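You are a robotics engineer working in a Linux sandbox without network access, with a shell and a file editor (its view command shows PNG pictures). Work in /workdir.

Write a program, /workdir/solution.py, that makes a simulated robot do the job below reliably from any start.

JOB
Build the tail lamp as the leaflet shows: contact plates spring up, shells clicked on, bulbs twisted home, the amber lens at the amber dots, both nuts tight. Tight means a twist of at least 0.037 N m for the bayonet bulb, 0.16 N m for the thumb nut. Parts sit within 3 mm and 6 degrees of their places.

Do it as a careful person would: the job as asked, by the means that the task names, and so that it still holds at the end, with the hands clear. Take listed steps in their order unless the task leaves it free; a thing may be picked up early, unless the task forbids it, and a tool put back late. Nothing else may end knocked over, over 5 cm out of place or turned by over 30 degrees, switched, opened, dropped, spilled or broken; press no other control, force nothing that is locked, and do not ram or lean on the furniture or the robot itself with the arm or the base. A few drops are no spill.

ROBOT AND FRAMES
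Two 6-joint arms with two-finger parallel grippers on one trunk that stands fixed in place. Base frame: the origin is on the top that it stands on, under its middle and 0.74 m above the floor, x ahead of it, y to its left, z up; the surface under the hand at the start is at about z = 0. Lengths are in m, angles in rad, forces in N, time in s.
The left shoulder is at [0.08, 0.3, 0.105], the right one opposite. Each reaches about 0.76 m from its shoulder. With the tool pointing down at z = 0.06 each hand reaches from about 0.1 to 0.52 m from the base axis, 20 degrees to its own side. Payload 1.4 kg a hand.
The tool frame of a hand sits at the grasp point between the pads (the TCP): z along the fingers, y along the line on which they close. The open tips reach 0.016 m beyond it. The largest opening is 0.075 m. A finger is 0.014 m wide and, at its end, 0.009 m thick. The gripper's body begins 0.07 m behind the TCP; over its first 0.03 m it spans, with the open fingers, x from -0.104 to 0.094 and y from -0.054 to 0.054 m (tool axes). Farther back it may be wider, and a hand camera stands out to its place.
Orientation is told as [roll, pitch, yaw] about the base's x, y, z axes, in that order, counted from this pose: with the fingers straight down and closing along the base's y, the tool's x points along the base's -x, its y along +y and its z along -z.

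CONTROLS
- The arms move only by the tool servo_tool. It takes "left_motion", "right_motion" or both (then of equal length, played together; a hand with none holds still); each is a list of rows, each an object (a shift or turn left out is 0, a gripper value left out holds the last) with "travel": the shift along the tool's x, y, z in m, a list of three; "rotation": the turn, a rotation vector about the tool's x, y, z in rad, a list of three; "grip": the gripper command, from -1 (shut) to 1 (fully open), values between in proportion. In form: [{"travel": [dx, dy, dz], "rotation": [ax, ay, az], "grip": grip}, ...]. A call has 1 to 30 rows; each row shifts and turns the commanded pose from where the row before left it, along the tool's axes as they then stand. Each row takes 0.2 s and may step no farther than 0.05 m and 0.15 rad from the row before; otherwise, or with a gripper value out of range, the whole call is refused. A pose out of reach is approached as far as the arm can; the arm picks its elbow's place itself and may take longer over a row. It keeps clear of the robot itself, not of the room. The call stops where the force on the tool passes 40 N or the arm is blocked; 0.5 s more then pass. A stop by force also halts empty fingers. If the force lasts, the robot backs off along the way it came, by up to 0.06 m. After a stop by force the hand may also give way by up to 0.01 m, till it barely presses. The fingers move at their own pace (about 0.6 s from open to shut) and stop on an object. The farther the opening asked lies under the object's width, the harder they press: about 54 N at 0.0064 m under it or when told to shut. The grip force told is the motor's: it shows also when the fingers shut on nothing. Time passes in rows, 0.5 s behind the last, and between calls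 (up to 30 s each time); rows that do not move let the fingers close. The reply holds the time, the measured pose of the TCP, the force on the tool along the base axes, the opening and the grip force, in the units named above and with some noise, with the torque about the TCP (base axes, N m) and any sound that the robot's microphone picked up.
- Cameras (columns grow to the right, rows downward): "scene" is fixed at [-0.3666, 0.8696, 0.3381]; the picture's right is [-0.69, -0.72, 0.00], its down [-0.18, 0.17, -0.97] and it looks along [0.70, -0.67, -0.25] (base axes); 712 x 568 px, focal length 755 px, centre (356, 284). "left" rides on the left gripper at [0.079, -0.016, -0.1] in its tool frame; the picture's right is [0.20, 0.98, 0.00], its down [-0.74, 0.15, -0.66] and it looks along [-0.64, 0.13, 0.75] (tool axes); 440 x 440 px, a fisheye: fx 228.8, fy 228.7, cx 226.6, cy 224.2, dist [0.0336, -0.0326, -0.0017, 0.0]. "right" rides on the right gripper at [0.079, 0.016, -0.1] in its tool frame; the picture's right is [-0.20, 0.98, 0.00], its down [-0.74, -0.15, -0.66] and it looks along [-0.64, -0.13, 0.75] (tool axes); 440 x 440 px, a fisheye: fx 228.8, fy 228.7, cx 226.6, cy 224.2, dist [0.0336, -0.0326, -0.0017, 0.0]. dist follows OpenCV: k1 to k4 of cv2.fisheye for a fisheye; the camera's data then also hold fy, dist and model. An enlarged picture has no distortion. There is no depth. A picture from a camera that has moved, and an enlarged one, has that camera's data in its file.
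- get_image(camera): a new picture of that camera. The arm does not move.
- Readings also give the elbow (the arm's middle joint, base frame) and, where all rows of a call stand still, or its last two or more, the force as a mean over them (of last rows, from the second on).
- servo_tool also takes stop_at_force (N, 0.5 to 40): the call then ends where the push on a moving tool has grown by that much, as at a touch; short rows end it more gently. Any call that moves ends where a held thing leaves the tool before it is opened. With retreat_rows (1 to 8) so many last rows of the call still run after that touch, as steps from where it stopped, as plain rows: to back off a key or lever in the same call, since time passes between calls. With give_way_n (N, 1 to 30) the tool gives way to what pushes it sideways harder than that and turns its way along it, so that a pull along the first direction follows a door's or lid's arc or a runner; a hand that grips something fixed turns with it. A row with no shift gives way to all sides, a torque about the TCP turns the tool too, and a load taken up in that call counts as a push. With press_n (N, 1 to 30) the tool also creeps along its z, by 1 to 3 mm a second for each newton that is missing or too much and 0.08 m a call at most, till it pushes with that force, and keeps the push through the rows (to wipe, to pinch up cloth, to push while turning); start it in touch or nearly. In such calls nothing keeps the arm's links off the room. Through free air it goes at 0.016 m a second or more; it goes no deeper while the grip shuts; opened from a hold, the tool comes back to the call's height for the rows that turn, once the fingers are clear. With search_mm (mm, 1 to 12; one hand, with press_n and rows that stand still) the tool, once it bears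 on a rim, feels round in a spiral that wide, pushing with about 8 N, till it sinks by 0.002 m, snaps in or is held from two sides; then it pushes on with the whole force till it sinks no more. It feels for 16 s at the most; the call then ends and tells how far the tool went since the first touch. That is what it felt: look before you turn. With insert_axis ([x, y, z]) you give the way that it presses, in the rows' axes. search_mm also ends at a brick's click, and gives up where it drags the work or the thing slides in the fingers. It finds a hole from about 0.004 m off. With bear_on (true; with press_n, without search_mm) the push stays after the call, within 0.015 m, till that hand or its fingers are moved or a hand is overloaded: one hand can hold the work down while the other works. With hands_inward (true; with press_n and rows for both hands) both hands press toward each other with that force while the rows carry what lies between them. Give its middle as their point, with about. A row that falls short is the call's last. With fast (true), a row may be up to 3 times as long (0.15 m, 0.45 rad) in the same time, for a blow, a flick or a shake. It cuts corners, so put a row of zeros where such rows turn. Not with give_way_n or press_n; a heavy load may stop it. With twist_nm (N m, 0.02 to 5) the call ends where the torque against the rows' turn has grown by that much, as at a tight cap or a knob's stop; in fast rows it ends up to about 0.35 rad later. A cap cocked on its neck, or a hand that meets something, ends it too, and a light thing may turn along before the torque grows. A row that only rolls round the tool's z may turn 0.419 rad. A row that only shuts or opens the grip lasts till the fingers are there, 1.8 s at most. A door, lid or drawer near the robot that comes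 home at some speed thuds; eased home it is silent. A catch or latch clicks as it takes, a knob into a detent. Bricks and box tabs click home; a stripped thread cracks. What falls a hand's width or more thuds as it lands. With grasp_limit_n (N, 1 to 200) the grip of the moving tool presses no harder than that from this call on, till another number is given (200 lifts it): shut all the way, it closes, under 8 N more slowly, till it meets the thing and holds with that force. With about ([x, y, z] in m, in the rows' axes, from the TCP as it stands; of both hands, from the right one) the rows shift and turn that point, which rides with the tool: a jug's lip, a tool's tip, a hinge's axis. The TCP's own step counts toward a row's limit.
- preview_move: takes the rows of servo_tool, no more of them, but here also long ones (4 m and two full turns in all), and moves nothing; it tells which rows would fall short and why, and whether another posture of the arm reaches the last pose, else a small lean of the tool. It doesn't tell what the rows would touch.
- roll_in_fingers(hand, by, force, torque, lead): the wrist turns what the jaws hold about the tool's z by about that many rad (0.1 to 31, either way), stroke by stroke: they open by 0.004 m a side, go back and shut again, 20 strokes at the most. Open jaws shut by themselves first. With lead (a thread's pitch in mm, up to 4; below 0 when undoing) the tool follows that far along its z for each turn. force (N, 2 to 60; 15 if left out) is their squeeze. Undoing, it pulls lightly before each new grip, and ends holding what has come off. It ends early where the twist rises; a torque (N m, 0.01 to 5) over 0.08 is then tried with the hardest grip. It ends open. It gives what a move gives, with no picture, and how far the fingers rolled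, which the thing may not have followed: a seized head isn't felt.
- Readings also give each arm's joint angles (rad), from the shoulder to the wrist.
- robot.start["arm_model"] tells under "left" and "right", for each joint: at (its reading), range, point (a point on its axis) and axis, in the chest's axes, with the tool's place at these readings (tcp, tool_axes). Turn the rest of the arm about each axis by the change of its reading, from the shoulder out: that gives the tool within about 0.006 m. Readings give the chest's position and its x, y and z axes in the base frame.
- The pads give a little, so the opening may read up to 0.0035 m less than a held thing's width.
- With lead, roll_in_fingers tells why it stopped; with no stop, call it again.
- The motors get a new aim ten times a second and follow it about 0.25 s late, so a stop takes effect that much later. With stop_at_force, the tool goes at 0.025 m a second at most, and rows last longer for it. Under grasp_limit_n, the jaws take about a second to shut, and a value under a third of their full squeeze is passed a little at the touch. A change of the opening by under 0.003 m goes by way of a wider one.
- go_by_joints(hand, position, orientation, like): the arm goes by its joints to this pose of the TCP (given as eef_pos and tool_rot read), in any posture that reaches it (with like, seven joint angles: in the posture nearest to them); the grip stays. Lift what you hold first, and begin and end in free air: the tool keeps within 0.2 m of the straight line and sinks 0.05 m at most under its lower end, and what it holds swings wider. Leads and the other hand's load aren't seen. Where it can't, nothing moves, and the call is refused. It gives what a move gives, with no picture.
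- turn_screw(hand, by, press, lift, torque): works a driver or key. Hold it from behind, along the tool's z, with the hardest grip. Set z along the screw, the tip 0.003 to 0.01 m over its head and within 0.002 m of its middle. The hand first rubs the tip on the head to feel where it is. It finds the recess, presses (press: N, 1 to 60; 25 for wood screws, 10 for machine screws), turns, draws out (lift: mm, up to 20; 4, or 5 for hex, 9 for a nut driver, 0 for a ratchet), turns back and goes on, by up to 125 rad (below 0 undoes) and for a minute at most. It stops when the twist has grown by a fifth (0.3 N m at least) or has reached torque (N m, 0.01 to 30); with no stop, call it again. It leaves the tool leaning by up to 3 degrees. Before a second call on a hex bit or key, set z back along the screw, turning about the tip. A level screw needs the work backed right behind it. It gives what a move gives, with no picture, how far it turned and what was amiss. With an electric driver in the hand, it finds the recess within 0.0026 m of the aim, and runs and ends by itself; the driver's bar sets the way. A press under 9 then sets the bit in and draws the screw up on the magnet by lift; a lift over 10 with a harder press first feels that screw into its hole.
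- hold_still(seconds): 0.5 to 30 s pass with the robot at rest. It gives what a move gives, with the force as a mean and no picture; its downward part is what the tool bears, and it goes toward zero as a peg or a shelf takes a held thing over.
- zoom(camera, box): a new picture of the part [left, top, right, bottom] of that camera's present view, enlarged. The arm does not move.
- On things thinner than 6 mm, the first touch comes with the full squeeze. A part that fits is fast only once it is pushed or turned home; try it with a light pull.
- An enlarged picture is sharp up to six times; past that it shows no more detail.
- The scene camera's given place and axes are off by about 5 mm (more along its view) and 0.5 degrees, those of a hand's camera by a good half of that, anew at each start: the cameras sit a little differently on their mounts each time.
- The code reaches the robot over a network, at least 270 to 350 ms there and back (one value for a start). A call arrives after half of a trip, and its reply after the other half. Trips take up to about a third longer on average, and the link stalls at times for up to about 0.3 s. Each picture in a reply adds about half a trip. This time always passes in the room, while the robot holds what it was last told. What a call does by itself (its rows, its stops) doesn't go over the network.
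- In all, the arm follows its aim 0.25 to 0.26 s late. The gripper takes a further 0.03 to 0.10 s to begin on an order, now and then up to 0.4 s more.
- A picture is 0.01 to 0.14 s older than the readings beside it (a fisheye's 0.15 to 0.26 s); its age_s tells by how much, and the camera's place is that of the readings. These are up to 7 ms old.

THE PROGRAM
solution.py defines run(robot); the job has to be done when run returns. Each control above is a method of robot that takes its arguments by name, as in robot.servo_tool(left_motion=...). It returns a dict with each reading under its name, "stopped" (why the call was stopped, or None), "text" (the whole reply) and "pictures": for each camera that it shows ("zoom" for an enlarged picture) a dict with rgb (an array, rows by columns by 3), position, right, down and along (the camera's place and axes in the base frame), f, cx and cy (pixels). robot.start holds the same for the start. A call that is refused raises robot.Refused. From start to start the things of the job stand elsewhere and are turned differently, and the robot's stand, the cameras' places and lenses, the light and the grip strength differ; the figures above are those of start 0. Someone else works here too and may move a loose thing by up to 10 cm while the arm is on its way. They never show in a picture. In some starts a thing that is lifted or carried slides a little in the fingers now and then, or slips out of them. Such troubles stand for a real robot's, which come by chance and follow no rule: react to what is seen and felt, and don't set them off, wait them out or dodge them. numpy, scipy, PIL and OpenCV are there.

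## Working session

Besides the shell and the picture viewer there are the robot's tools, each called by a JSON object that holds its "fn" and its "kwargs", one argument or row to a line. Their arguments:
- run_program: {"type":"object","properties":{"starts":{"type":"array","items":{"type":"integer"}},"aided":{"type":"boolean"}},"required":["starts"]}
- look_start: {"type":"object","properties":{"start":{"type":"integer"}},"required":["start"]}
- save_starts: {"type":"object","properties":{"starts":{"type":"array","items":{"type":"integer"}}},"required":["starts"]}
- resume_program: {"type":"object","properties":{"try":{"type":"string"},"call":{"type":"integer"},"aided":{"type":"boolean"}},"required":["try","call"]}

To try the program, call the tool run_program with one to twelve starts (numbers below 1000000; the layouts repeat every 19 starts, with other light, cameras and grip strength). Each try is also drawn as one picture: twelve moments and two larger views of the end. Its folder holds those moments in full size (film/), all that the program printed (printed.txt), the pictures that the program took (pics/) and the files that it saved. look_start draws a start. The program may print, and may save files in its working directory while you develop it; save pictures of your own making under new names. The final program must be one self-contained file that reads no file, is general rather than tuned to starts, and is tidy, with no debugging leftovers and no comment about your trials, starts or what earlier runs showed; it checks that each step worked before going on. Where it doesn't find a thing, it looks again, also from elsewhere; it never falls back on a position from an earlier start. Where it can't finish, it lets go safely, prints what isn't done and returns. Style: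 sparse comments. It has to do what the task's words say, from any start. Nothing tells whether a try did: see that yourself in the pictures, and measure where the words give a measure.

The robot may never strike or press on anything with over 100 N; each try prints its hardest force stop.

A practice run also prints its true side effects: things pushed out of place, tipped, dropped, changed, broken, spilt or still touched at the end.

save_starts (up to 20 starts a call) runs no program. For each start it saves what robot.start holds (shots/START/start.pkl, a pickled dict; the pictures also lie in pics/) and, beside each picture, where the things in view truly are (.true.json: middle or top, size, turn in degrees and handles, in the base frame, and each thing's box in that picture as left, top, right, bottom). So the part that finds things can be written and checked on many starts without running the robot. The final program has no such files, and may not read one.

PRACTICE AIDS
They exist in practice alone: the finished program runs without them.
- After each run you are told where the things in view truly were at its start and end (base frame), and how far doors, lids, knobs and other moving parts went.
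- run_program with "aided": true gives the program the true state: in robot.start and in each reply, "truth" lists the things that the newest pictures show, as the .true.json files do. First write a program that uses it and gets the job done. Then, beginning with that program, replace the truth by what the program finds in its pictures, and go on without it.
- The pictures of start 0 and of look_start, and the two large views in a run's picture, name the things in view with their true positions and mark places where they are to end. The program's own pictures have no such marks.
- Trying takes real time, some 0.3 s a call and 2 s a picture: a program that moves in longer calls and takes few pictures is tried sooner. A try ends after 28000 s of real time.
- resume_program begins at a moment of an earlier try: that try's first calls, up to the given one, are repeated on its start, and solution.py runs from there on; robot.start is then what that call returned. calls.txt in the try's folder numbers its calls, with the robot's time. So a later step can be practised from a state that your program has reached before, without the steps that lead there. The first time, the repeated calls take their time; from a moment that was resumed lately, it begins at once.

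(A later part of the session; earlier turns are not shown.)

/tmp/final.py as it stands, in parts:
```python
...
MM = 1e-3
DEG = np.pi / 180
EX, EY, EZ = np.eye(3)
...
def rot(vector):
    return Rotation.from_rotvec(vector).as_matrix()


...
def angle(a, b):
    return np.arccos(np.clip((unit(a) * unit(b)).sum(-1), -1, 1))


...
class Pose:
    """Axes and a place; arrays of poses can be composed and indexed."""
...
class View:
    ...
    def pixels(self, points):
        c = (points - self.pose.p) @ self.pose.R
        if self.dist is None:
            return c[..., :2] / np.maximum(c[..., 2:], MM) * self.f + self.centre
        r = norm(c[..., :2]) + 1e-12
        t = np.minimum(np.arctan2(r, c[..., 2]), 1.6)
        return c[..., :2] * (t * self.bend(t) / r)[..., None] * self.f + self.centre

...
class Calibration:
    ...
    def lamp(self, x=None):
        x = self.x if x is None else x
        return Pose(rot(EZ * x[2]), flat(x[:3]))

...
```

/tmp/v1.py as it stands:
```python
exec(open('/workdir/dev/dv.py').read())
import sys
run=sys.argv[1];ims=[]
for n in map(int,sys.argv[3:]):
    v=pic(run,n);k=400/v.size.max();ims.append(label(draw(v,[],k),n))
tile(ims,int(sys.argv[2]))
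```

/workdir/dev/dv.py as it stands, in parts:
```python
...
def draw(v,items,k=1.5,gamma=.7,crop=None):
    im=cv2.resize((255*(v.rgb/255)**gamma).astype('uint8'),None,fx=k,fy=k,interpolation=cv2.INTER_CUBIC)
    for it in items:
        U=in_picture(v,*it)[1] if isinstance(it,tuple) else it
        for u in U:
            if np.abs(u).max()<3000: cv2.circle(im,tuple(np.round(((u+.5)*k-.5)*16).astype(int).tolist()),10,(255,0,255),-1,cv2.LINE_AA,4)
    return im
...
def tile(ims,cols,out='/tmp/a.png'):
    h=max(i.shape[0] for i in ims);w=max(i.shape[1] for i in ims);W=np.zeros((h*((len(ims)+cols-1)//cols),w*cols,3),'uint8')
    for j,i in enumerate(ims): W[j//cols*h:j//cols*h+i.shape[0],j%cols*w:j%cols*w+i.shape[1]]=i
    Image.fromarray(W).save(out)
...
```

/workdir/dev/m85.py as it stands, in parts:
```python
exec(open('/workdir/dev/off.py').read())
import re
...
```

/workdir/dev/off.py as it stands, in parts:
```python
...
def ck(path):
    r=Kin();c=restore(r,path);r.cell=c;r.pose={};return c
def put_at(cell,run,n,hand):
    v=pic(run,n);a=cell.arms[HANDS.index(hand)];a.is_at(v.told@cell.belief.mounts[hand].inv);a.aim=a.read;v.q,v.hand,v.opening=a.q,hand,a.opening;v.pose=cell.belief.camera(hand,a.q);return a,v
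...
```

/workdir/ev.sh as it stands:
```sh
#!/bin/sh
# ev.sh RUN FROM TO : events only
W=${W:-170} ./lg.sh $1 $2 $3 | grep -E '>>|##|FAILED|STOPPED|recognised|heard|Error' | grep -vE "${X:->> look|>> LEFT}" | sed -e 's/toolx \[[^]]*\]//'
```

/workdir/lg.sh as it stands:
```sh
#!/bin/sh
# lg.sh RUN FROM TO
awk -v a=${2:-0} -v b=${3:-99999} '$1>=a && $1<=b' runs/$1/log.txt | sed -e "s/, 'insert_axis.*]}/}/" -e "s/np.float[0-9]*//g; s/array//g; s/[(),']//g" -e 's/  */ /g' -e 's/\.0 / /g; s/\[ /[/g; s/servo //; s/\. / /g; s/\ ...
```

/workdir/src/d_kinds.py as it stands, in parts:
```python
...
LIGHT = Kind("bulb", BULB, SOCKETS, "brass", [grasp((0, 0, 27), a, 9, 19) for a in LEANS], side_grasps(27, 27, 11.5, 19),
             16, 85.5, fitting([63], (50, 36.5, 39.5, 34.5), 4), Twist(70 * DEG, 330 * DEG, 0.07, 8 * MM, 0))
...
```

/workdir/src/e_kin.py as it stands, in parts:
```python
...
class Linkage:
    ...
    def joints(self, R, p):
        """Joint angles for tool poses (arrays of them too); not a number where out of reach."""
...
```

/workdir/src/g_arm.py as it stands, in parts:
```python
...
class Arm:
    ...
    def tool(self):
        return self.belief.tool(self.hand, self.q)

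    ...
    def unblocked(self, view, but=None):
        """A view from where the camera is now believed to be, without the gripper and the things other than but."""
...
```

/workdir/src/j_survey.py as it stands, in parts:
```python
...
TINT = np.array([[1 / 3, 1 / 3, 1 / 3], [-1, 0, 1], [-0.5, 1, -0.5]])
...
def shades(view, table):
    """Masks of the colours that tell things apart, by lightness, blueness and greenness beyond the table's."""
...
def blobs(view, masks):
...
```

```bash
cd /workdir && ./lg.sh 036_start66 46 62 | grep -v "fit Plate\|sync" | cut -c1-220; ls runs/036_start66/pics | sed -n 20,45p; cat dev/v1.py; cat dev/off.py
```

```text
47 r 20 t120 [164.8 -418 134.8] F [3 -2 2] Tz0.08 w74.7 
48 fit Bezel 0.90 273 [463.2 -422.5 13.3] d [1.2 -2.5 -0.7 -0.9 0.3 -0.1]
48 == checkpoint first cpu 15
48 [bezel 1 463 -422 lens 0.73 398 182 lens 0.78 475 321 lens 0.8 400 278 shell 0.91 281 193 shell 0.9 245 80 shell 0.86 233 380 nut 0.91 264 -261 bulb 0.82 327 -407 nut 
48 == checkpoint survey cpu 15
48 ## examine contact plate [164 19.8 3 ] 0.80
49 r 8 t128 [112.2 -480.4 130.7] F [-1 4 -2] Tz-0.03 w74.7 
50 l 19 t133 [161 16.3 83.9] F [1 0 2] Tz-0.07 w74.8 
52 recognised None 0.00 None
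53 recognised contact plate 0.24 [142.6 135 35.1] 83
54 l 17 t142 [234.1 398.3 133.6] F [4 1 2] Tz0.03 w74.8 
55 r 24 t148 [162.6 20.8 83.3] F [0 0 2] Tz-0.06 w74.7 
57 r 24 t155 [110.7 -477.5 129.4] F [1 -3 1] Tz-0.05 w74.7 
58 l 30 t162 [178.9 20.4 81.5] F [0 1 2] Tz0.08 w74.8 
60 recognised contact plate 0.17 [226.8 45.2 110.9] 75
61 recognised None 0.00 None
61 ## examine contact plate [222.5 211.5 3 ] 0.86
62 l 24 t173 [226.7 209.8 81.5] F [2 -2 1] Tz-0.07 w74.8 
019_left.png
022_right.json
022_right.png
024_right.json
024_right.png
027_right.json
027_right.png
031_right.json
031_right.png
033_right.json
033_right.png
036_right.json
036_right.png
038_right.json
038_right.png
041_left.json
041_left.png
044_left.json
044_left.png
047_left.json
047_left.png
050_right.json
050_right.png
052_right.json
052_right.png
055_right.json
exec(open('/workdir/dev/dv.py').read())
import sys
run=sys.argv[1];ims=[]
for n in map(int,sys.argv[3:]):
    for m in range(n,n+20):
        try: v=pic(run,m);break
        except ValueError: pass
    k=int(os.environ.get('S',330))/v.size.max();ims.append(label(draw(v,[],k),m))
tile(ims,int(sys.argv[2]))
# offline: cell from a checkpoint with a kinematic robot
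exec(open('/workdir/dev/dv.py').read())
import os
os.makedirs('/tmp/off',exist_ok=True);os.chdir('/tmp/off')
_r=open('/workdir/dev/rec.py').read();N=[0];SC=np.array([MM]*3+[DEG]*3)
exec(_r[_r.index('def restore'):_r.index('def wrap')])
class Kin:
    class Refused(Exception): pass
    def __init__(s): s.trail=[];s.t=0
    def servo_tool(s,**k):
        h='left' if 'left_motion' in k else 'right';a=s.cell.arms[HANDS.index(h)];p=s.pose.setdefault(h,a.aim);w=a.opening
        for row in k[h+'_motion']:
            p=p@Pose(rot(row['rotation']),row['travel']);s.trail.append((h,a.link.joints(p.R,p.p)))
            if 'grip' in row: w=(row['grip']+1)/2*.075
        s.pose[h]=p
        return {'t':0,'stopped':None,'text':'',h+'_eef_pos':p.p,h+'_tool_rot':Rotation.from_matrix(p.R@TOOL_DOWN).as_euler('xyz'),h+'_grip_width':w,h+'_joint angles':[0]*7,h+'_wrist_force':[0]*3,h+'_ft_torque':[0]*3}
def ck(path):
    r=Kin();c=restore(r,path);r.cell=c;r.pose={};return c
def put_at(cell,run,n,hand):
    v=pic(run,n);a=cell.arms[HANDS.index(hand)];a.is_at(v.told@cell.belief.mounts[hand].inv);a.aim=a.read;v.q,v.hand,v.opening=a.q,hand,a.opening;v.pose=cell.belief.camera(hand,a.q);return a,v
def show_trail(c,a,without=None):
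    room=c.room(without)
    for h,q in c.robot.trail:
        pts=c.belief.tool(h,q)(a.body());i=room.gaps(pts).argmin();print(np.round(np.degrees(q)),'tcp',np.round(c.belief.tool(h,q).p*1000),'gap %.0f'%(room.gaps(pts).min()*1000),np.round(pts[i]*1000),'wr %.0f'%(room.wrist_gaps(a.link,q)*1000))
def show_room(cell,out='/tmp/a.png',without=None,pts=None,box=(0,.75,-.8,.8)):
    room=cell.room(without);h=np.zeros(Room.SHAPE)
    for k in range(len(room.field)): h[room.field[k]<=0]=k+1
    im=cv2.applyColorMap(np.uint8(np.sqrt(h/30)*255),cv2.COLORMAP_VIRIDIS)[...,::-1].copy();im[cell.bare&(h==0)]=(200,200,200)
    if pts is not None: im[Room.index(np.array(pts))]=(255,0,0)
    (x0,y0),(x1,y1)=np.int32(Room.cells(np.array([[box[0],box[2]],[box[1],box[3]]])));im=im[y0:y1,x0:x1].transpose(1,0,2)[::-1,::-1]
    Image.fromarray(cv2.resize(im,None,fx=2,fy=2,interpolation=cv2.INTER_NEAREST)).save(out)
NAMED={'bulb contact plate':CONTACT,'socket shell':SOCKET,'bayonet bulb':LIGHT,'amber lens':AMBER,'red lens':RED,'white lens':WHITE,'bezel':FRAME,'thumb nut':THUMB}
def start(st): return pickle.load(open(f'/workdir/shots/{st}/start.pkl','rb'))
def truth(st):
    seen={}
    for f in glob.glob(f'/workdir/shots/{st}/**/*.true.json',recursive=True):
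        d=json.load(open(f))
        for t in (d['things'] if isinstance(d,dict) else d): seen[(t['name'],*t.get('centre',t.get('top',())))]=t
    return list(seen.values())
```

```bash
cd /workdir && ls runs/036_start66/pics | awk '/png/' | sed -n 20,40p | tr '\n' ' '; S=440 python3 dev/v1.py 036_start66 3 50 52 53 55 59 60
```

```text
047_left.png 050_right.png 052_right.png 055_right.png 057_right.png 059_right.png 062_right.png 066_left.png 067_zoom.png 068_zoom.png 072_right.png 076_left.png 077_zoom.png 078_zoom.png 081_left.png 082_zoom.png 086_zoom.png 088_zoom.png 093_zoom.png 095_zoom.png 1000_right.png 
```

```bash
cd /workdir && cat dev/dv.py | head -40; head -70 runs/036_start66/calls.txt | tail -25 | cut -c1-150
```

```text
import os
import sys,pickle,glob,json
from PIL import Image
for _f in sorted(glob.glob('/workdir/src/[a-y]_*.py')): exec(compile(open(_f).read(),_f,'exec'))
np.set_printoptions(linewidth=200,suppress=True,precision=2)
def rpy(r): return Rotation.from_euler('xyz',r).as_matrix()@TOOL_DOWN
_M={}
def load(run,name):
    if run not in _M: _M[run]=pickle.load(open(f'/workdir/runs/{run}/meta.pkl','rb'))
    m=_M[run][name];v=View(dict(m,rgb=np.array(Image.open(f'/workdir/runs/{run}/{name}.png').convert('RGB'))));v.st=m['st'];return v
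def draw(v,items,k=1.5,gamma=.7,crop=None):
    im=cv2.resize((255*(v.rgb/255)**gamma).astype('uint8'),None,fx=k,fy=k,interpolation=cv2.INTER_CUBIC)
    for it in items:
        U=in_picture(v,*it)[1] if isinstance(it,tuple) else it
        for u in U:
            if np.abs(u).max()<3000: cv2.circle(im,tuple(np.round(((u+.5)*k-.5)*16).astype(int).tolist()),10,(255,0,255),-1,cv2.LINE_AA,4)
    return im
def label(im,t): cv2.putText(im,str(t),(3,14),0,.45,(255,255,0),1,cv2.LINE_AA);return im
def tile(ims,cols,out='/tmp/a.png'):
    h=max(i.shape[0] for i in ims);w=max(i.shape[1] for i in ims);W=np.zeros((h*((len(ims)+cols-1)//cols),w*cols,3),'uint8')
    for j,i in enumerate(ims): W[j//cols*h:j//cols*h+i.shape[0],j%cols*w:j%cols*w+i.shape[1]]=i
    Image.fromarray(W).save(out)
def calib(make,g,obs,free,sig=1.0,iters=(6,5,4,3,3,2,2),report=True):
    """obs: list of [views,pose,prior,mean]; refines model parameters g[free] by scoring edge offsets."""
    g0=dict(g);g=dict(g)
    for L in iters:
        H=np.eye(len(free))/sig**2;b=np.array([(g0[a]-g[a]) for a in free])/sig**2
        for o in obs:
            views,pose,prior,mean=o[:4];mk=lambda g:make(g,*o[4:]);m=mk(g)
            f=fit_edges(views,m,pose,prior,L,mean);o[1]=pose=f.pose;A=np.zeros((6+len(free),)*2);c=np.zeros(6+len(free));A[:6,:6]=prior;c[:6]=-prior@pose.minus(mean)
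            for v in views:
                P,u,n,ch=in_picture(v,m,pose)
                if len(u)<5: continue
                off,s=find_edges(v,m,u,n,ch,L)
                sl=np.column_stack([((v.pixels(P+e*1e-5)-u)*n).sum(1) for e in np.eye(3)])*1e5;J=[sl,np.cross(P-pose.p,sl)]
                for a in free:
                    u2=in_picture(v,mk(dict(g,**{a:g[a]+1e-3})),pose)[1]
                    d=u2[np.argmin(norm(u[:,None]-u2[None]),1)]-u;d[norm(d)>.05]=0
                    J.append((d*n).sum(1)[:,None]*1e3)
                J=np.hstack(J);w=(s>0)/(1+(off/(L/3))**2)**2/1.0
46 115.0 s get_image
47 120.1 s servo_tool
48 120.4 s get_image
49 128.2 s servo_tool
50 133.3 s servo_tool
51 133.7 s get_image
52 134.2 s zoom
53 134.7 s zoom
54 141.7 s servo_tool
55 147.9 s servo_tool
56 148.2 s get_image
57 155.1 s servo_tool
58 162.5 s servo_tool
59 162.8 s get_image
60 163.4 s zoom
61 165.9 s zoom
62 172.7 s servo_tool
63 173.0 s get_image
64 173.5 s zoom
65 180.8 s servo_tool
66 183.8 s servo_tool
67 184.1 s zoom
68 186.2 s servo_tool
69 186.5 s zoom
70 188.5 s servo_tool
```

View /tmp/a.png

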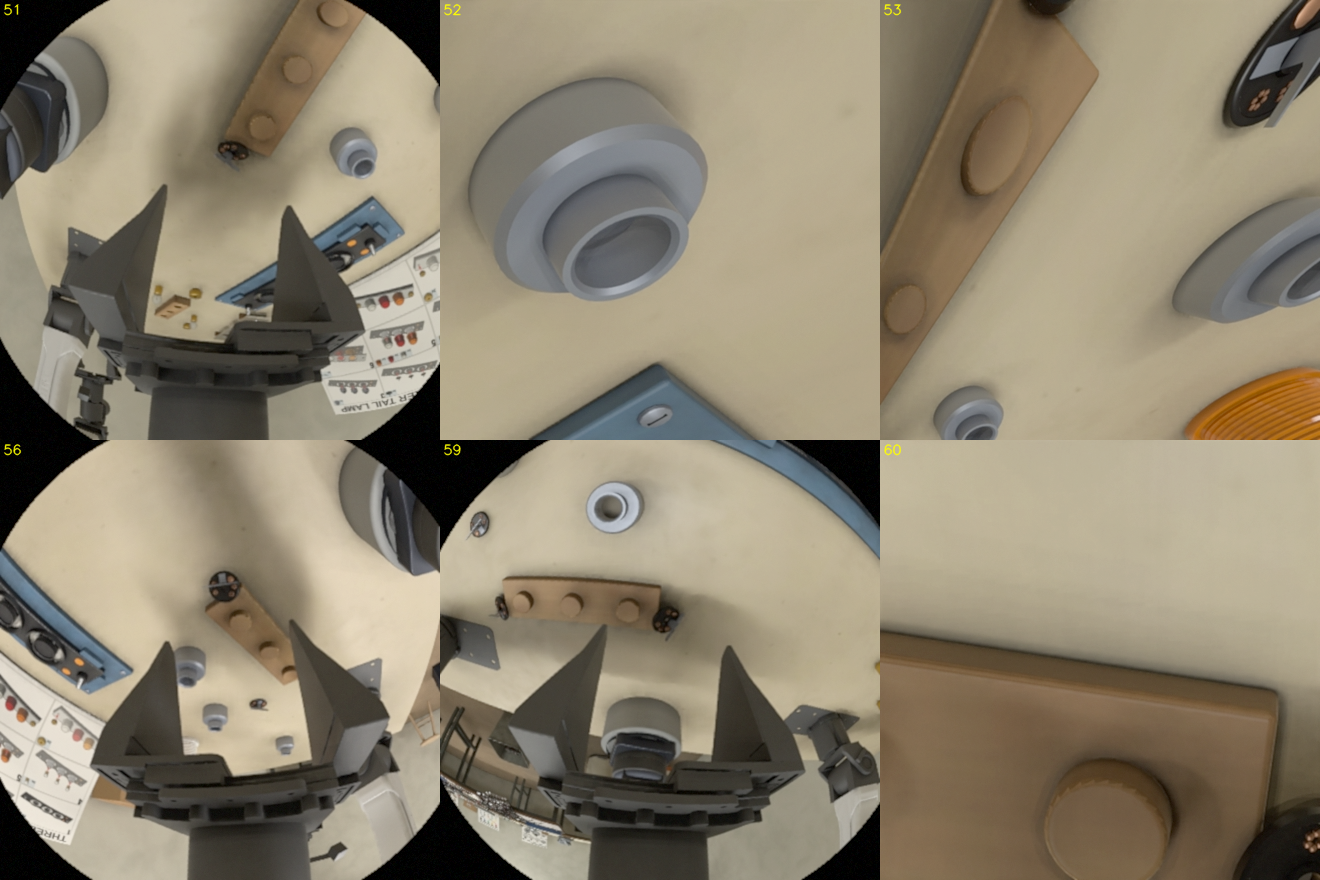

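```bash
cd /workdir && cat > dev/m90.py <<'E'
exec(open('/workdir/dev/off.py').read())
run='036_start66';c=ck(run+'/ck_first.pkl');ims=[]
for n,h in((51,'left'),(56,'right'),(59,'left')):
    a,v=put_at(c,run,n,h);v=a.unblocked(v);m=shades(v,a.table)
    print(n,[(b.shade,np.round(b.place*1000),round(b.width)) for b in blobs(v,m) if b.shade=='dark'])
    t=np.float32(v.log@TINT.T-a.table)
    u=v.pixels(np.array([.162,.019,.008]));print(u)
    x,y=np.int32(u);print(np.round(t[y-24:y+25:6,x-24:x+25:6,0],1));print(np.round(t[y-24:y+25:6,x-24:x+25:6,1],2))
    im=draw(v,[],1);im[m['dark']]=(255,0,255);ims.append(im)
tile(ims,3)
E
python3 dev/m90.py
```

```text
51 [('dark', array([147., 140.,   5.]), 15), ('dark', array([271.,  73.,   5.]), 14)]
[233.54 145.79]
[[-0.5 -0.6 -0.7 -0.9 -0.8 -0.9 -1.1 -0.9 -0.8]
 [-0.5 -0.7 -0.9 -1.  -0.9 -0.9 -1.1 -0.8 -0.8]
 [-0.6 -0.7 -0.9 -0.8 -0.9 -0.9 -1.1 -0.9 -0.8]
 [-0.6 -0.8 -1.1 -1.2 -1.2 -1.2 -1.1 -1.1 -1. ]
 [-0.7 -0.8 -1.9 -1.4 -1.4 -2.  -1.4 -1.  -0.9]
 [-0.6 -0.8 -1.4 -1.6 -2.  -1.8 -1.8 -1.3 -1. ]
 [-0.6 -0.6 -1.  -1.1 -1.5 -1.7 -1.4 -0.9 -0.9]
 [-0.6 -0.6 -0.7 -0.9 -0.9 -1.  -0.8 -0.7 -0.6]
 [-0.6 -0.6 -0.6 -0.7 -0.8 -0.8 -0.7 -0.6 -0.5]]
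[[-0.05 -0.08 -0.08 -0.08 -0.33 -0.38 -0.38 -0.42 -0.4 ]
 [-0.07 -0.07 -0.07 -0.18 -0.35 -0.36 -0.4  -0.39 -0.39]
 [-0.06 -0.09 -0.07 -0.33 -0.36 -0.38 -0.37 -0.39 -0.38]
 [-0.08 -0.07 -0.04 -0.24 -0.32 -0.36 -0.37 -0.37 -0.4 ]
 [-0.07 -0.04 -0.12 -0.21 -0.19 -0.01 -0.31 -0.37 -0.4 ]
 [-0.08 -0.01 -0.28  0.16  0.15  0.06  0.01 -0.17 -0.3 ]
 [-0.07  0.04  0.2   0.24 -0.02 -0.24 -0.2  -0.07 -0.08]
 [-0.07 -0.07 -0.04  0.13  0.05 -0.07 -0.08 -0.07 -0.08]
 [-0.07 -0.08 -0.08 -0.06  0.02  0.02 -0.09 -0.06 -0.07]]
56 [('dark', array([224., 215.,   5.]), 13)]
[225.26 142.94]
[[-0.1 -0.2 -0.2 -0.3 -0.3 -0.4 -0.5 -0.5 -0.5]
 [-0.1 -0.2 -0.2 -0.3 -0.4 -0.4 -0.5 -0.5 -0.5]
 [-0.1 -0.2 -0.3 -0.6 -0.8 -0.6 -0.6 -0.6 -0.6]
 [-0.1 -0.3 -1.3 -0.7 -1.  -1.2 -0.9 -0.7 -0.6]
 [-0.2 -0.4 -1.1 -1.  -0.9 -0.8 -1.2 -0.9 -0.7]
 [-0.2 -0.4 -1.7 -1.8 -1.8 -1.7 -1.4 -0.6 -0.9]
 [-0.2 -0.3 -1.3 -1.7 -1.8 -1.1 -1.2 -0.7 -0.7]
 [-0.3 -0.5 -0.9 -1.7 -1.8 -1.3 -0.7 -0.7 -0.7]
 [-0.4 -1.1 -0.9 -0.6 -0.7 -0.8 -0.8 -0.8 -0.8]]
[[-0.03 -0.02 -0.03 -0.04 -0.04 -0.04 -0.06 -0.07 -0.08]
 [-0.02 -0.02 -0.03 -0.03 -0.03 -0.04 -0.05 -0.07 -0.07]
 [-0.02 -0.02 -0.01  0.03  0.01 -0.01 -0.05 -0.07 -0.07]
 [-0.02 -0.02  0.02  0.28  0.24 -0.28 -0.01 -0.06 -0.08]
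 [-0.02  0.02 -0.16  0.25  0.26 -0.07  0.16 -0.08 -0.07]
 [ 0.01  0.06  0.02  0.13  0.09 -0.18 -0.05 -0.27 -0.09]
 [-0.02 -0.   -0.2   0.03  0.14 -0.26 -0.02 -0.27 -0.31]
 [-0.02 -0.02 -0.04 -0.08 -0.04 -0.18 -0.31 -0.33 -0.31]
 [-0.04 -0.29 -0.37 -0.32 -0.34 -0.37 -0.33 -0.31 -0.34]]
59 [('dark', array([238.,  85.,   5.]), 15), ('dark', array([184.,  53.,   5.]), 14), ('dark', array([134., 177.,   5.]), 20)]
[222.43 178.05]
[[-0.8 -0.8 -0.7 -0.6 -1.1 -0.8 -0.6 -0.5 -0.4]
 [-1.1 -0.9 -0.8 -0.7 -1.5 -1.1 -0.9 -0.7 -0.6]
 [-1.3 -1.1 -1.  -0.9 -1.9 -1.9 -1.3 -0.9 -0.7]
 [-0.9 -1.  -1.  -1.4 -2.  -1.4 -1.5 -1.2 -0.7]
 [-0.9 -0.9 -1.  -2.  -2.  -1.8 -2.3 -1.  -0.7]
 [-0.8 -0.8 -0.9 -1.4 -1.9 -1.6 -1.2 -0.8 -0.7]
 [-0.8 -0.8 -0.8 -1.5 -1.9 -1.4 -0.9 -0.7 -0.7]
 [-0.6 -0.6 -0.6 -0.7 -0.7 -1.  -0.7 -0.6 -0.7]
 [-0.5 -0.5 -0.5 -0.6 -0.6 -0.6 -0.6 -0.6 -0.6]]
[[-0.27 -0.29 -0.28 -0.28 -0.09 -0.05 -0.05 -0.04 -0.04]
 [-0.27 -0.28 -0.29 -0.29 -0.09 -0.07 -0.07 -0.06 -0.06]
 [-0.49 -0.31 -0.31 -0.31 -0.07 -0.06 -0.05 -0.08 -0.08]
 [-0.35 -0.24 -0.27 -0.25  0.14 -0.3  -0.18 -0.03 -0.04]
 [-0.31 -0.27 -0.23  0.09  0.14  0.07  0.07  0.15 -0.04]
 [-0.26 -0.26 -0.24 -0.19  0.03  0.17  0.25 -0.   -0.06]
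 [-0.06 -0.11 -0.13 -0.11 -0.27 -0.2   0.05 -0.07 -0.06]
 [-0.05 -0.07 -0.06 -0.06 -0.05  0.07 -0.06 -0.06 -0.06]
 [-0.05 -0.05 -0.06 -0.06 -0.07 -0.05 -0.07 -0.07 -0.07]]
```

```bash
cd /workdir && cat dev/m84.py; cat dev/sub.py; ./lg.sh 036_start63 192 215 | grep -v "fit \|sync" | cut -c1-200
```

```text
exec(open('/workdir/dev/off.py').read())
import sys,time
for run in sys.argv[1:]:
    o=[]
    fs=sorted(glob.glob(f'/workdir/runs/{run}/ck_*.pkl'),key=lambda f:pickle.load(open(f,'rb'))['n'])
    for f in fs:
        if 'survey' in f: continue
        c=ck(f[len('/workdir/runs/'):]);kind=next((k for k in KINDS if empty_places(c,k)),None)
        if kind not in (CONTACT,SOCKET): continue
        t,y=choose(c,kind)
        if t is None: continue
        t.setbacks=0;room=c.room(t);spots=c.spots(room,t);t0=time.time()
        m=plan(c.arms,room,t,c.seat(kind,y),spots)
        o.append('%s%d %.1f%s%s%d'%(kind.name.split()[-1][:2],y,m.cost,m.arm.hand[0],'' if m.final else '*',angle(m.hold.z,-EZ)/DEG+.5))
    print(run[4:],' | '.join(o),flush=True)
def sub(path,a,b):
    path='/workdir/src/'+path if '/' not in path else path
    s=open(path).read();assert s.count(a)==1,(path,a,s.count(a));open(path,'w').write(s.replace(a,b))
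def between(path,a,b,new):
    path='/workdir/src/'+path if '/' not in path else path
    s=open(path).read();i=s.index(a);j=s.index(b,i) if b else len(s);open(path,'w').write(s[:i]+new+s[j:])
193 >> look socket_shell -66 l est [-1.7 1 47.6] tilt 1 true -1 0 47 119 0
194 l 4 t457 [309.6 139.2 62.7] F [4 -2 0] Tz0.00 w36 
196 >> look socket_shell -66 l est [-0.8 -0.3 40.5] tilt 0 true 0 -1 40 120 0
197 l 5 t461 [310.2 139.1 60.4] F [2 0 2] Tz0.00 w36 
197 settled [0.1 -0.6 0.9 0.1 -0 -0.1] lead [0.4 0.5 0.8 -0.1 -0.3 -0 ]
198 l 12 t464 [309.3 140.3 37.8] F [2 -1 12] Tz-0.02 w36 {press_n: 10} [heard: snap]
200 >> pressed socket_shell -66 l est [-0.7 0.7 15.8] tilt 0 true 0 0 16 120 0
201 >> entered socket_shell -66 l est [-0.7 0.7 15.8] tilt 0 true 0 0 16 120 0
202 l 1 t467 [309.3 139.4 39.7] F [-4 4 -1] Tz0.03 w41 stopped in row 1 left hand: the force on the tool passed its limit at 40 N the readings are from after the stop; th
203 FAILED in run the left hand did not get where it was sent
203 ## recover
204 l 1 t470 [309.5 139.5 40.3] F [1 0 1] Tz-0.02 w55.1 
205 l 7 t472 [309.9 140.3 79.2] F [0 0 -3] Tz0.01 w55.1 
205 ## examine socket shell [311.1 138.6 32.7] 1.00
206 l 6 t474 [312.9 136.5 112.7] F [-5 2 -2] Tz-0.05 w55.1 
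207 l 1 t476 [313.1 136.5 113 ] F [-5 3 -2] Tz-0.08 w74.9 
209 l 18 t482 [112.5 480.8 131.2] F [2 4 2] Tz0.05 w74.9 
210 r 22 t490 [295.4 130.3 111.2] F [-4 -7 -2] Tz-0.03 w75 
212 recognised socket shell 0.38 [261.6 49.9 18.7] 90
213 r 22 t506 [238.2 -330.6 127.5] F [4 0 2] Tz0.04 w75 
214 l 27 t513 [315.1 152.5 110.8] F [-3 3 1] Tz0.05 w74.9 
215 ## examine socket shell [335.7 540.5 16.9] 0.90
```

```bash
cd /workdir && ./ev.sh 036_start65 340 470 | cut -c1-170; ./lg.sh 036_start65 362 372 | grep -v "fit \|sync" | cut -c1-200
```

```text
341 >> stroke 120 stop 7 Tz 0.00 off [0.4 0.4 -0.6]
342 >> turned bulb 66 l est [0.4 0.4 34 ] tilt 1 true 0 0 34 -142 0
343 >> stroke 22 stop None Tz 0.19 off [0.6 0 0.4]
344 >> tight True
347 ## examine bulb [340.1 -220.7 18.3] 0.73
352 recognised bulb 0.85 [342.3 -221.1 -1.1] 0
352 ## take bulb [342.3 -221.1 18.3] tilt 0 right cost 3 lean 0 final 82
370 FAILED in settle the right hand did not get where it was sent
370 ## recover
377 ## examine bulb [253.9 -2.7 20.5] 1.00
381 recognised bulb 0.88 [255.3 -3.1 0.8] 0
381 ## take bulb [255.3 -3.1 18.3] tilt 0 right cost 2.8 lean 0 final 90
399 FAILED in settle the right hand did not get where it was sent
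399 ## recover
406 ## examine bulb [218.7 -449.3 18.3] 1.00
410 recognised bulb 0.83 [215.4 -452.8 1.3] 1
410 ## take bulb [215.4 -452.8 18.3] tilt 0 right cost 2.8 lean 0 final 90
428 FAILED in settle the right hand did not get where it was sent
428 ## recover
435 ## examine bulb [251.3 -69.7 20.1] 1.00
439 recognised bulb 0.88 [252.7 -68.7 0.6] 0
439 ## take bulb [252.7 -68.7 18.3] tilt 0 right cost 1.5 lean 0 final 195
458 >> pressed bulb -66 r est [-0.3 -1.6 45.3] tilt 1 true 0 0 45 64 3
462 >> entered bulb -66 r est [1.1 0.1 36.7] tilt 2 true 0 0 36 64 0
464 >> stroke 120 stop 90 Tz -0.04 off [-0.1 0.1 -2.1]
465 >> turned bulb -66 r est [-0.1 0.1 34.6] tilt 0 true 0 0 34 -25 0
469 >> stroke 120 stop 0 Tz 0.09 off [-1.1 0.3 -1.8]
470 >> turned bulb -66 r est [-1.1 0.3 32.9] tilt 1 true 0 0 34 -24 0
362 r 14 t820 [360.2 -1.2 97.5] F [-7 -6 -3] Tz0.06 w17.1 
364 >> look bulb 0 r est [-2.1 3.4 64.9] tilt 4 true -4 2 64 23 4
365 r 5 t824 [370.7 3.6 85.3] F [5 5 1] Tz0.07 w17.1 
367 >> look bulb 0 r est [8.3 7.6 51.4] tilt 3 true 6 7 51 23 2
368 r 8 t828 [370.9 4.9 83.2] F [8 7 2] Tz0.01 w17.1 
369 r 9 t831 [369.8 4 82.9] F [9 8 3] Tz0.05 w17.1 
370 r 8 t833 [370.2 4.3 82.7] F [7 6 2] Tz0.02 w17.1 
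370 FAILED in settle the right hand did not get where it was sent
370 ## recover
371 r 14 t838 [253.5 -3.1 54 ] F [-2 -3 2] Tz-0.04 w17.1 
```

```bash
cd /workdir && grep "^202 " runs/036_start63/log.txt | cut -c1-600; ./lg.sh 036_start65 352 400 | grep -v "fit \|sync" | cut -c1-150; ./ev.sh 036_start65 470 520; S=440 python3 dev/v1.py 036_start65 3 363 366 392 395 421 424
```

```text
202   l 1 t467 [309.3 139.4  39.7] F [-4  4 -1] Tz0.03 w41.0  stopped in row 1 (left hand): the force on the tool passed its limit at 40 N (the readings are from after the stop); the commanded pose is now the measured one 
352 recognised bulb 0.85 [342.3 -221.1 -1.1] 0
352 ## take bulb [342.3 -221.1 18.3] tilt 0 right cost 3 lean 0 final 82
353 r 1 t803 [340.7 -216.6 97.2] F [-3 0 -2] Tz0.02 w41 
354 r 8 t806 [342.8 -222 68.3] F [0 1 2] Tz0.04 w41 
356 r 5 t808 [342.7 -221.2 47 ] F [0 0 2] Tz-0.02 w41 
358 r 5 t811 [341.8 -220.8 34.3] F [0 -1 2] Tz0.03 w41 
359 r 1 t814 [342.1 -221.3 33.3] F [-5 -2 0] Tz0.06 w17.1 {grasp_limit_n: 16} 
360 r 6 t816 [342.1 -221.9 54.6] F [1 1 -3] Tz-0.01 w17.1 
362 r 14 t820 [360.2 -1.2 97.5] F [-7 -6 -3] Tz0.06 w17.1 
364 >> look bulb 0 r est [-2.1 3.4 64.9] tilt 4 true -4 2 64 23 4
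365 r 5 t824 [370.7 3.6 85.3] F [5 5 1] Tz0.07 w17.1 
367 >> look bulb 0 r est [8.3 7.6 51.4] tilt 3 true 6 7 51 23 2
368 r 8 t828 [370.9 4.9 83.2] F [8 7 2] Tz0.01 w17.1 
369 r 9 t831 [369.8 4 82.9] F [9 8 3] Tz0.05 w17.1 
370 r 8 t833 [370.2 4.3 82.7] F [7 6 2] Tz0.02 w17.1 
370 FAILED in settle the right hand did not get where it was sent
370 ## recover
371 r 14 t838 [253.5 -3.1 54 ] F [-2 -3 2] Tz-0.04 w17.1 
373 r 5 t840 [253.3 -1.9 39 ] F [-1 1 3] Tz-0.02 w17.1 
374 r 20 t845 [253.9 -1.8 35.2] F [-2 -2 4] Tz-0.04 w17.1 {press_n: 3} 
376 r 1 t848 [253.7 -1.9 35.6] F [0 2 2] Tz0.00 w31.2 
377 r 7 t850 [257.7 -0.7 70.5] F [1 2 -4] Tz0.03 w31.2 
377 ## examine bulb [253.9 -2.7 20.5] 1.00
378 r 6 t852 [256.2 0 101.1] F [3 7 1] Tz0.03 w31.2 
379 r 1 t854 [256.1 0 100.8] F [-1 1 -1] Tz-0.01 w75 
381 recognised bulb 0.88 [255.3 -3.1 0.8] 0
381 ## take bulb [255.3 -3.1 18.3] tilt 0 right cost 2.8 lean 0 final 90
382 r 1 t862 [255.8 0.3 100.8] F [0 0 0] Tz0.04 w42.1 
383 r 7 t865 [255.7 -2.8 68.6] F [1 1 2] Tz0.06 w40.8 
385 r 5 t867 [254.7 -3.3 49 ] F [1 3 1] Tz-0.01 w40.8 
387 r 5 t870 [254 -4.2 37.9] F [-2 -4 0] Tz0.03 w40.8 
388 r 1 t873 [254.8 -3.1 37.2] F [2 2 3] Tz0.01 w17.5 {grasp_limit_n: 16} 
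389 r 6 t875 [255.8 -3.6 59 ] F [0 -1 -3] Tz0.01 w17.5 
391 r 11 t879 [363.9 -3.9 101.7] F [0 -1 2] Tz0.06 w17.5 
393 >> look bulb 0 r est [2.7 1 65.8] tilt 4 true 0 0 66 45 3
394 r 5 t882 [370.7 4.1 91.2] F [-8 -8 -2] Tz0.02 w17.5 
396 >> look bulb 0 r est [9.4 8.2 55.5] tilt 2 true 7 7 56 45 1
397 r 8 t887 [368 1.9 86.2] F [-4 -3 -3] Tz-0.01 w17.5 
398 r 8 t889 [367.2 1.9 85.3] F [8 7 2] Tz0.01 w17.5 
399 r 8 t892 [368.2 1.2 86.8] F [5 5 1] Tz-0.01 w17.5 
399 FAILED in settle the right hand did not get where it was sent
399 ## recover
400 r 15 t897 [254.2 -1.3 56 ] F [-4 -4 -1] Tz-0.03 w17.5 
470 >> turned bulb -66 r est [-1.1 0.3 32.9] tilt 1 true 0 0 34 -24 0
471 >> stroke 15 stop None Tz 0.11 off [-0.4 0.6 0 ]
472 >> tight True
475 ## examine bulb [255.6 -2.7 19.8] 1.00
479 recognised bulb 0.86 [255.1 -3.9 0.9] 0
479 ## take bulb [255.1 -3.9 18.3] tilt 0 right cost 3 lean 0 final 82
498 >> pressed bulb 0 r est [-0.5 0.7 46.1] tilt 1 true -2 0 47 53 1
502 >> entered bulb 0 r est [-1.1 0.7 34.9] tilt 2 true -3 0 36 52 2
504 >> stroke 82 stop None Tz -0.01 off [-4 1.1 -0.7]
505 >> turned bulb 0 r est [-4 1.1 34.2] tilt 1 true 0 3 36 -30 2
508 >> stroke 82 stop None Tz 0.09 off [-1.5 -0.4 -0.7]
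512 >> stroke 82 stop 15 Tz 0.13 off [1.4 -0.3 0.6]
513 >> turned bulb 0 r est [1.4 -0.3 34.6] tilt 1 true 0 0 34 -116 0
514 >> stroke 30 stop None Tz 0.19 off [0.7 -0.9 -0.3]
515 >> tight True
518 r 8 t1152 [359.9 -3.1 62.5] F [4 0 21] Tz0.01 w17.8 {press_n: 20} [heard: snap]
```

View /tmp/a.png

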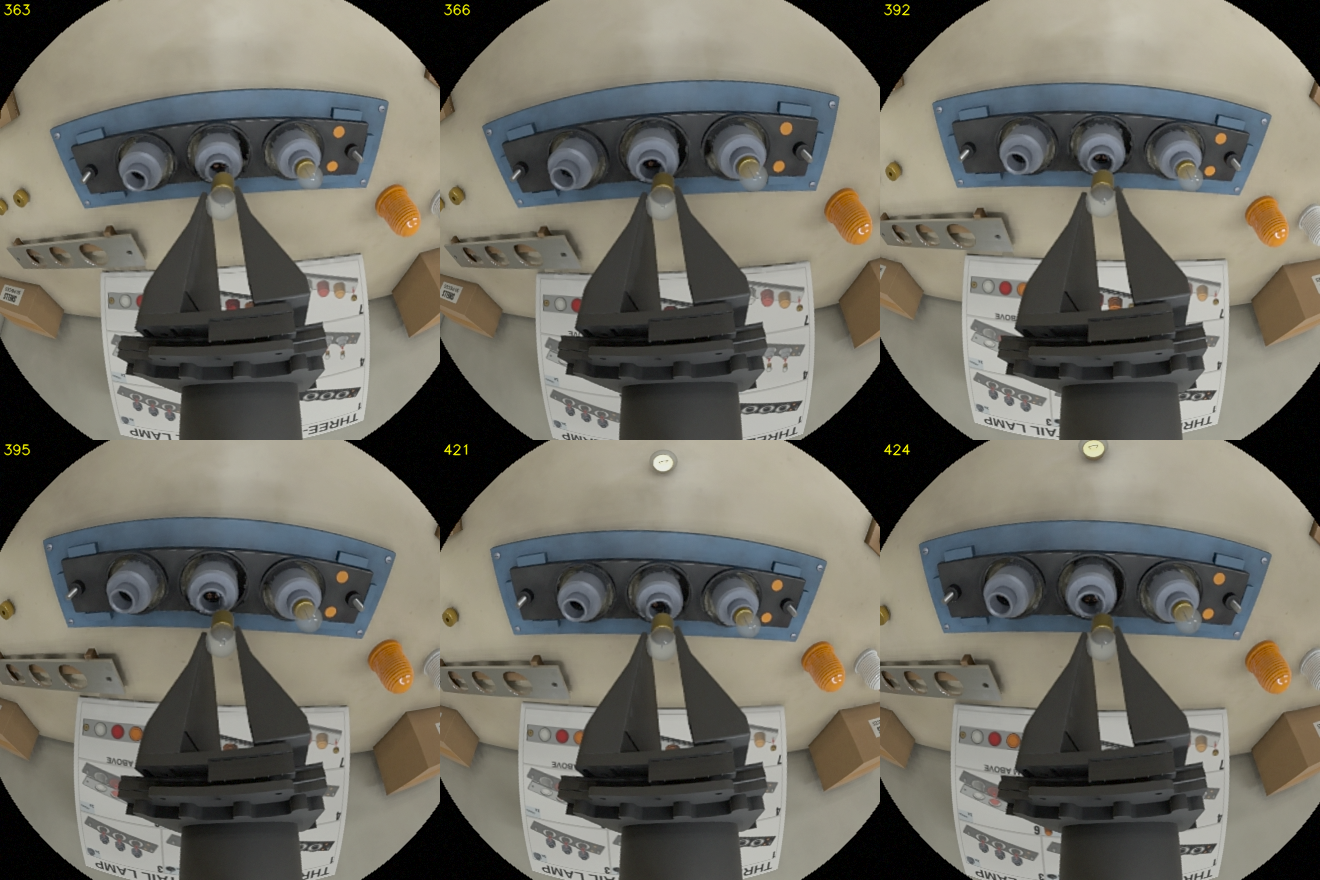

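```bash
cd /workdir && cat src/e_kin.py | sed -n 1,71p; cat > dev/m91.py <<'E'
exec(open('/workdir/dev/off.py').read())
run='036_start65';c=ck(run+'/ck_bulb66.pkl')
print(np.degrees(c.arms[1].link.limits).T)
for n in (363,364,366,367,392,395,396,421,424,490,493,498,502):
    try: a,v=put_at(c,run,n,'right')
    except Exception as e: continue
    print(n,np.degrees(a.q),a.tool.p*1000,angle(a.tool.z,-EZ)/DEG)
a=c.arms[1]
for h in (34.5,50,57,63):
    t=c.belief.lamp()@Pose(p=[0,0,h*MM])@Pose(rot(EZ*23*DEG))@LIGHT.grasps[0].pose
    for s in range(0,360,90):
        t=c.belief.lamp()@Pose(p=[0,0,h*MM])@Pose(rot(EZ*s*DEG))@LIGHT.grasps[0].pose
        print(h,s,np.degrees(a.joints(t.R,t.p)))
E
python3 dev/m91.py;  ./lg.sh 036_start65 486 520 | grep -v "fit \|sync" | cut -c1-150
```

```text
# ---------------------------------------------------------------- kinematics

class Linkage:
    """Closed-form kinematics. Joints: swing, shoulder, elbow, wrist pitch, wrist side, roll."""

    def __init__(self, model, chest):
        used = [i for i, (low, high) in enumerate(model["range"]) if high > low]
        points, axes = np.array(model["point"])[used] + chest, np.array(model["axis"])[used]
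        tool = Pose(np.array(model["tool_axes"]).T, np.array(model["tcp"]) + chest)
        wrist = points[5] + axes[5] * ((points[4] - points[5]) @ axes[5])
        self.base = flat(points[0])
        self.shoulder = np.array([norm(flat(points[1]) - self.base), points[1][2]])
        self.lengths = norm(np.diff([*points[1:4], wrist], axis=0))
        self.wrist = tool.inv(wrist)
        zero = self.joints(tool.R, tool.p) - np.array(model["at"])[used]
        self.limits = np.array(model["range"])[used] + zero[:, None]
        self.limits[[0, 4, 5]] = np.outer(np.minimum(np.ptp(self.limits[[0, 4, 5]], axis=1) / 2, 2.5), [-1, 1])

    def joints(self, R, p):
        """Joint angles for tool poses (arrays of them too); not a number where out of reach."""
        w = p + R @ self.wrist - self.base
        swing = np.arctan2(w[..., 1], w[..., 0])
        out = unit(flat(w))
        across, z = np.cross(EZ, out), R[..., 2]
        side = np.arcsin(np.clip((z * across).sum(-1), -1, 1))
        pitch = np.pi - np.arctan2((z * out).sum(-1), -z[..., 2])
        roll = np.arctan2((R[..., 0] * across).sum(-1), (R[..., 1] * across).sum(-1))
        upper, fore, hand = self.lengths
        r = norm(flat(w)) - hand * np.sin(pitch) - self.shoulder[0]
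        h = w[..., 2] - hand * np.cos(pitch) - self.shoulder[1]
        cosine = (r * r + h * h - upper ** 2 - fore ** 2) / (2 * upper * fore)
        elbow = np.arccos(np.where(np.abs(cosine) < 1, cosine, np.nan))
        shoulder = np.arctan2(r, h) - np.arctan2(fore * np.sin(elbow), upper + fore * np.cos(elbow))
        return np.stack([swing, shoulder, elbow, pitch - shoulder - elbow, side, roll], -1)

    def chain(self, q):
        """Tool axes and place, and a point on and the axis of each joint."""
        q = np.asarray(q)[..., None]
        out = np.cos(q[..., 0, :]) * EX + np.sin(q[..., 0, :]) * EY
        across = np.cross(EZ, out)
        points = [self.base + 0 * out, self.base + out * self.shoulder[0] + EZ * self.shoulder[1]]
        for i, length in enumerate(self.lengths):
            pitch = q[..., 1:i + 2, :].sum(-2)
            link = out * np.sin(pitch) + EZ * np.cos(pitch)
            points.append(points[-1] + length * link)
        side, roll = q[..., 4, :], q[..., 5, :]
        x, z = np.cross(across, link), link * np.cos(side) + across * np.sin(side)
        y = np.cross(z, x)
        R = np.stack([x * np.cos(roll) + y * np.sin(roll), y * np.cos(roll) - x * np.sin(roll), z], -1)
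        axes = np.stack([EZ + 0 * out, across, across, across, -x, z], -2)
        return R, points[-1] - R @ self.wrist, np.stack(points + points[-1:], -2), axes

    def pose(self, q):
        return Pose(*self.chain(q)[:2])

    def elbow_room(self, q, opening):
        """How far balls round the camera, the gripper and its slides are from the arm's own shoulder and upper arm."""
        R, tip, points, axes = self.chain(q)
        balls = np.array([(81, -21 * np.sign(self.base[1]), -106, 25), (-32, 0, -123, 52)]
                         + [ball for k in (-1, 1) for ball in ((-63, k * 17, -59, 53), (4, k * (26 + opening / 2 / MM), -57, 9))]) * MM
        centres = balls[:, :3] @ np.swapaxes(R, -1, -2) + (tip - points[..., 1, :])[..., None, :]
        upper = unit(points[..., 2:3, :] - points[..., 1:2, :])
        along = upper * np.maximum((centres * upper).sum(-1, keepdims=True), 0) - np.cross(axes[..., 1:2, :], upper) * 14 * MM
        return (np.minimum(norm(centres) - 44 * MM, norm(centres - along) - 42 * MM) - balls[:, 3]).min(-1)

    def margin(self, q):
        """How far (rad) the joints are from their ends and the elbow from straight."""
        room = np.minimum(q - self.limits[:, 0], self.limits[:, 1] - q).min(-1)
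        return np.nan_to_num(np.minimum(room, (q[..., 2] - 0.3) / 2), nan=-9.0)


[[-143.24  -87.98  -11.8   -74.22  -88.   -118.  ]
 [ 143.24  118.02  161.2   101.78   88.    118.  ]]
363 [42.04 42.21 38.33 96.23  0.66 33.06] [360.21  -1.33  97.5 ] 2.751007670340229
364 [42.04 42.21 38.33 96.22  0.66 33.06] [360.21  -1.32  97.5 ] 2.7535144218646677
366 [ 42.12  48.71  29.87 100.1   -0.54  33.49] [370.47   4.28  84.81] 1.583142202918146
367 [ 42.12  48.7   29.89 100.09  -0.54  33.49] [370.48   4.28  84.82] 1.5879312754499875
392 [42.54 43.57 34.93 97.81 -0.51 26.6 ] [364.44  -2.8  101.31] 3.458439639322606
395 [ 42.79  49.36  27.17 101.25  -0.72  26.51] [371.11   4.83  90.83] 2.3076013154319246
396 [ 42.8   49.35  27.16 101.28  -0.73  26.51] [370.99   4.8   90.91] 2.2979671247355
421 [41.93 44.03 34.97 98.27  1.81 25.55] [361.83  -3.23  98.94] 2.4725958551750575
424 [ 41.66  49.11  28.36 100.4    1.7   25.56] [372.47   3.07  88.54] 1.8729113226545584
490 [41.58 44.07 35.19 98.75  0.94 33.15] [362.07  -3.07  97.84] 1.5144734980319858
493 [ 41.75  47.55  30.72 100.56   1.07  32.74] [366.1    2.3   90.93] 0.7397472382890776
498 [41.9  46.06 35.86 97.84  0.99 33.02] [361.07  -0.72  80.78] 0.2882354799188523
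502 [42.75 44.78 41.15 93.76 -0.42 33.63] [357.83  -0.17  66.85] 1.2333043485985835
34.5 0 [41.01 44.51 40.87 94.14  0.81 39.94]
34.5 90 [ 48.8   44.42  41.04  94.07   0.81 -42.34]
34.5 180 [  49.38   27.72   68.14   83.53    0.81 -131.86]
34.5 270 [ 40.36  27.8   68.03  83.57   0.81 129.39]
50 0 [41.01 45.12 36.26 98.14  0.81 39.94]
50 90 [ 48.8   45.01  36.44  98.06   0.81 -42.34]
50 180 [  49.38   27.44   65.03   86.92    0.81 -131.86]
50 270 [ 40.36  27.52  64.91  86.96   0.81 129.39]
57 0 [ 41.01  45.55  33.88 100.09   0.81  39.94]
57 90 [ 48.8   45.44  34.08 100.     0.81 -42.34]
57 180 [  49.38   27.39   63.52   88.48    0.81 -131.86]
57 270 [ 40.36  27.47  63.4   88.53   0.81 129.39]
63 0 [ 41.01  46.03  31.65 101.84   0.81  39.94]
63 90 [ 48.8   45.91  31.86 101.75   0.81 -42.34]
63 180 [  49.38   27.38   62.18   89.84    0.81 -131.86]
63 270 [ 40.36  27.46  62.06  89.88   0.81 129.39]
486 r 1 t1079 [254.7 -5.3 35.9] F [0 0 0] Tz0.03 w17.3 {grasp_limit_n: 16} 
487 r 6 t1081 [255.4 -6.4 56.6] F [1 1 -3] Tz-0.03 w17.3 
489 r 14 t1086 [361.5 -4 98.6] F [0 0 1] Tz0.06 w17.3 
491 >> look bulb 0 r est [1.1 -0.6 63.3] tilt 2 true -1 -1 64 53 1
492 r 4 t1090 [366.5 0.5 91.5] F [-8 -8 -3] Tz-0.03 w17.3 
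494 >> look bulb 0 r est [6 4 56.1] tilt 2 true 4 3 57 53 1
495 r 7 t1094 [361.9 -2.9 85.4] F [8 7 2] Tz-0.01 w17.3 
495 settled [-0.3 0.6 -2.2 -0 0.1 0.1] lead [0.8 0.5 0.5 0.2 -0.1 -0 ]
496 r 20 t1099 [361.2 -3.2 80.7] F [0 -2 2] Tz-0.01 w17.3 {press_n: 4} 
498 >> pressed bulb 0 r est [-0.5 0.7 46.1] tilt 1 true -2 0 47 53 1
499 r 20 t1109 [357.6 -2.2 67 ] F [0 0 2] Tz0.01 w17.3 {search_mm: 3 press_n: 8} stopped in row 20 right hand: it sank and bears again or is held from
502 >> entered bulb 0 r est [-1.1 0.7 34.9] tilt 2 true -3 0 36 52 2
503 r 13 t1122 [359.7 2 66.2] F [4 2 7] Tz0.05 w17.3 {twist_nm: 0.07 press_n: 4} 
504 >> stroke 82 stop None Tz -0.01 off [-4 1.1 -0.7]
505 >> turned bulb 0 r est [-4 1.1 34.2] tilt 1 true 0 3 36 -30 2
506 r 14 t1127 [362.8 -2.5 71.8] F [-6 -5 -2] Tz-0.08 w28.3 
507 r 1 t1129 [362.8 -2.6 71.8] F [0 0 2] Tz-0.05 w17.3 {grasp_limit_n: 16} 
508 r 14 t1134 [361.3 -4.4 69.5] F [5 4 4] Tz0.09 w17.3 {twist_nm: 0.07} 
508 >> stroke 82 stop None Tz 0.09 off [-1.5 -0.4 -0.7]
509 r 14 t1138 [362.6 -3.8 70.5] F [-8 -8 -3] Tz-0.06 w28.5 
510 r 1 t1140 [363.1 -3.8 70.6] F [-6 -7 0] Tz-0.05 w17.5 {grasp_limit_n: 16} 
511 r 14 t1142 [363.7 -4 70.6] F [-8 -6 -5] Tz-0.07 w17.3 {twist_nm: 0.07} stopped in row 4 right hand: the torque grew by the amount asked; the comma
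512 >> stroke 82 stop 15 Tz 0.13 off [1.4 -0.3 0.6]
513 >> turned bulb 0 r est [1.4 -0.3 34.6] tilt 1 true 0 0 34 -116 0
514 r 5 t1145 [363.1 -4.9 70.3] F [6 5 4] Tz0.19 w17.2 
514 >> stroke 30 stop None Tz 0.19 off [0.7 -0.9 -0.3]
515 >> tight True
516 r 8 t1149 [361.2 -3.8 68.4] F [5 2 14] Tz0.05 w17.3 {press_n: 10} 
518 r 8 t1152 [359.9 -3.1 62.5] F [4 0 21] Tz0.01 w17.8 {press_n: 20} [heard: snap]
520 r 1 t1155 [360.4 -1.4 64.1] F [-7 -5 -1] Tz0.00 w31.2 
```

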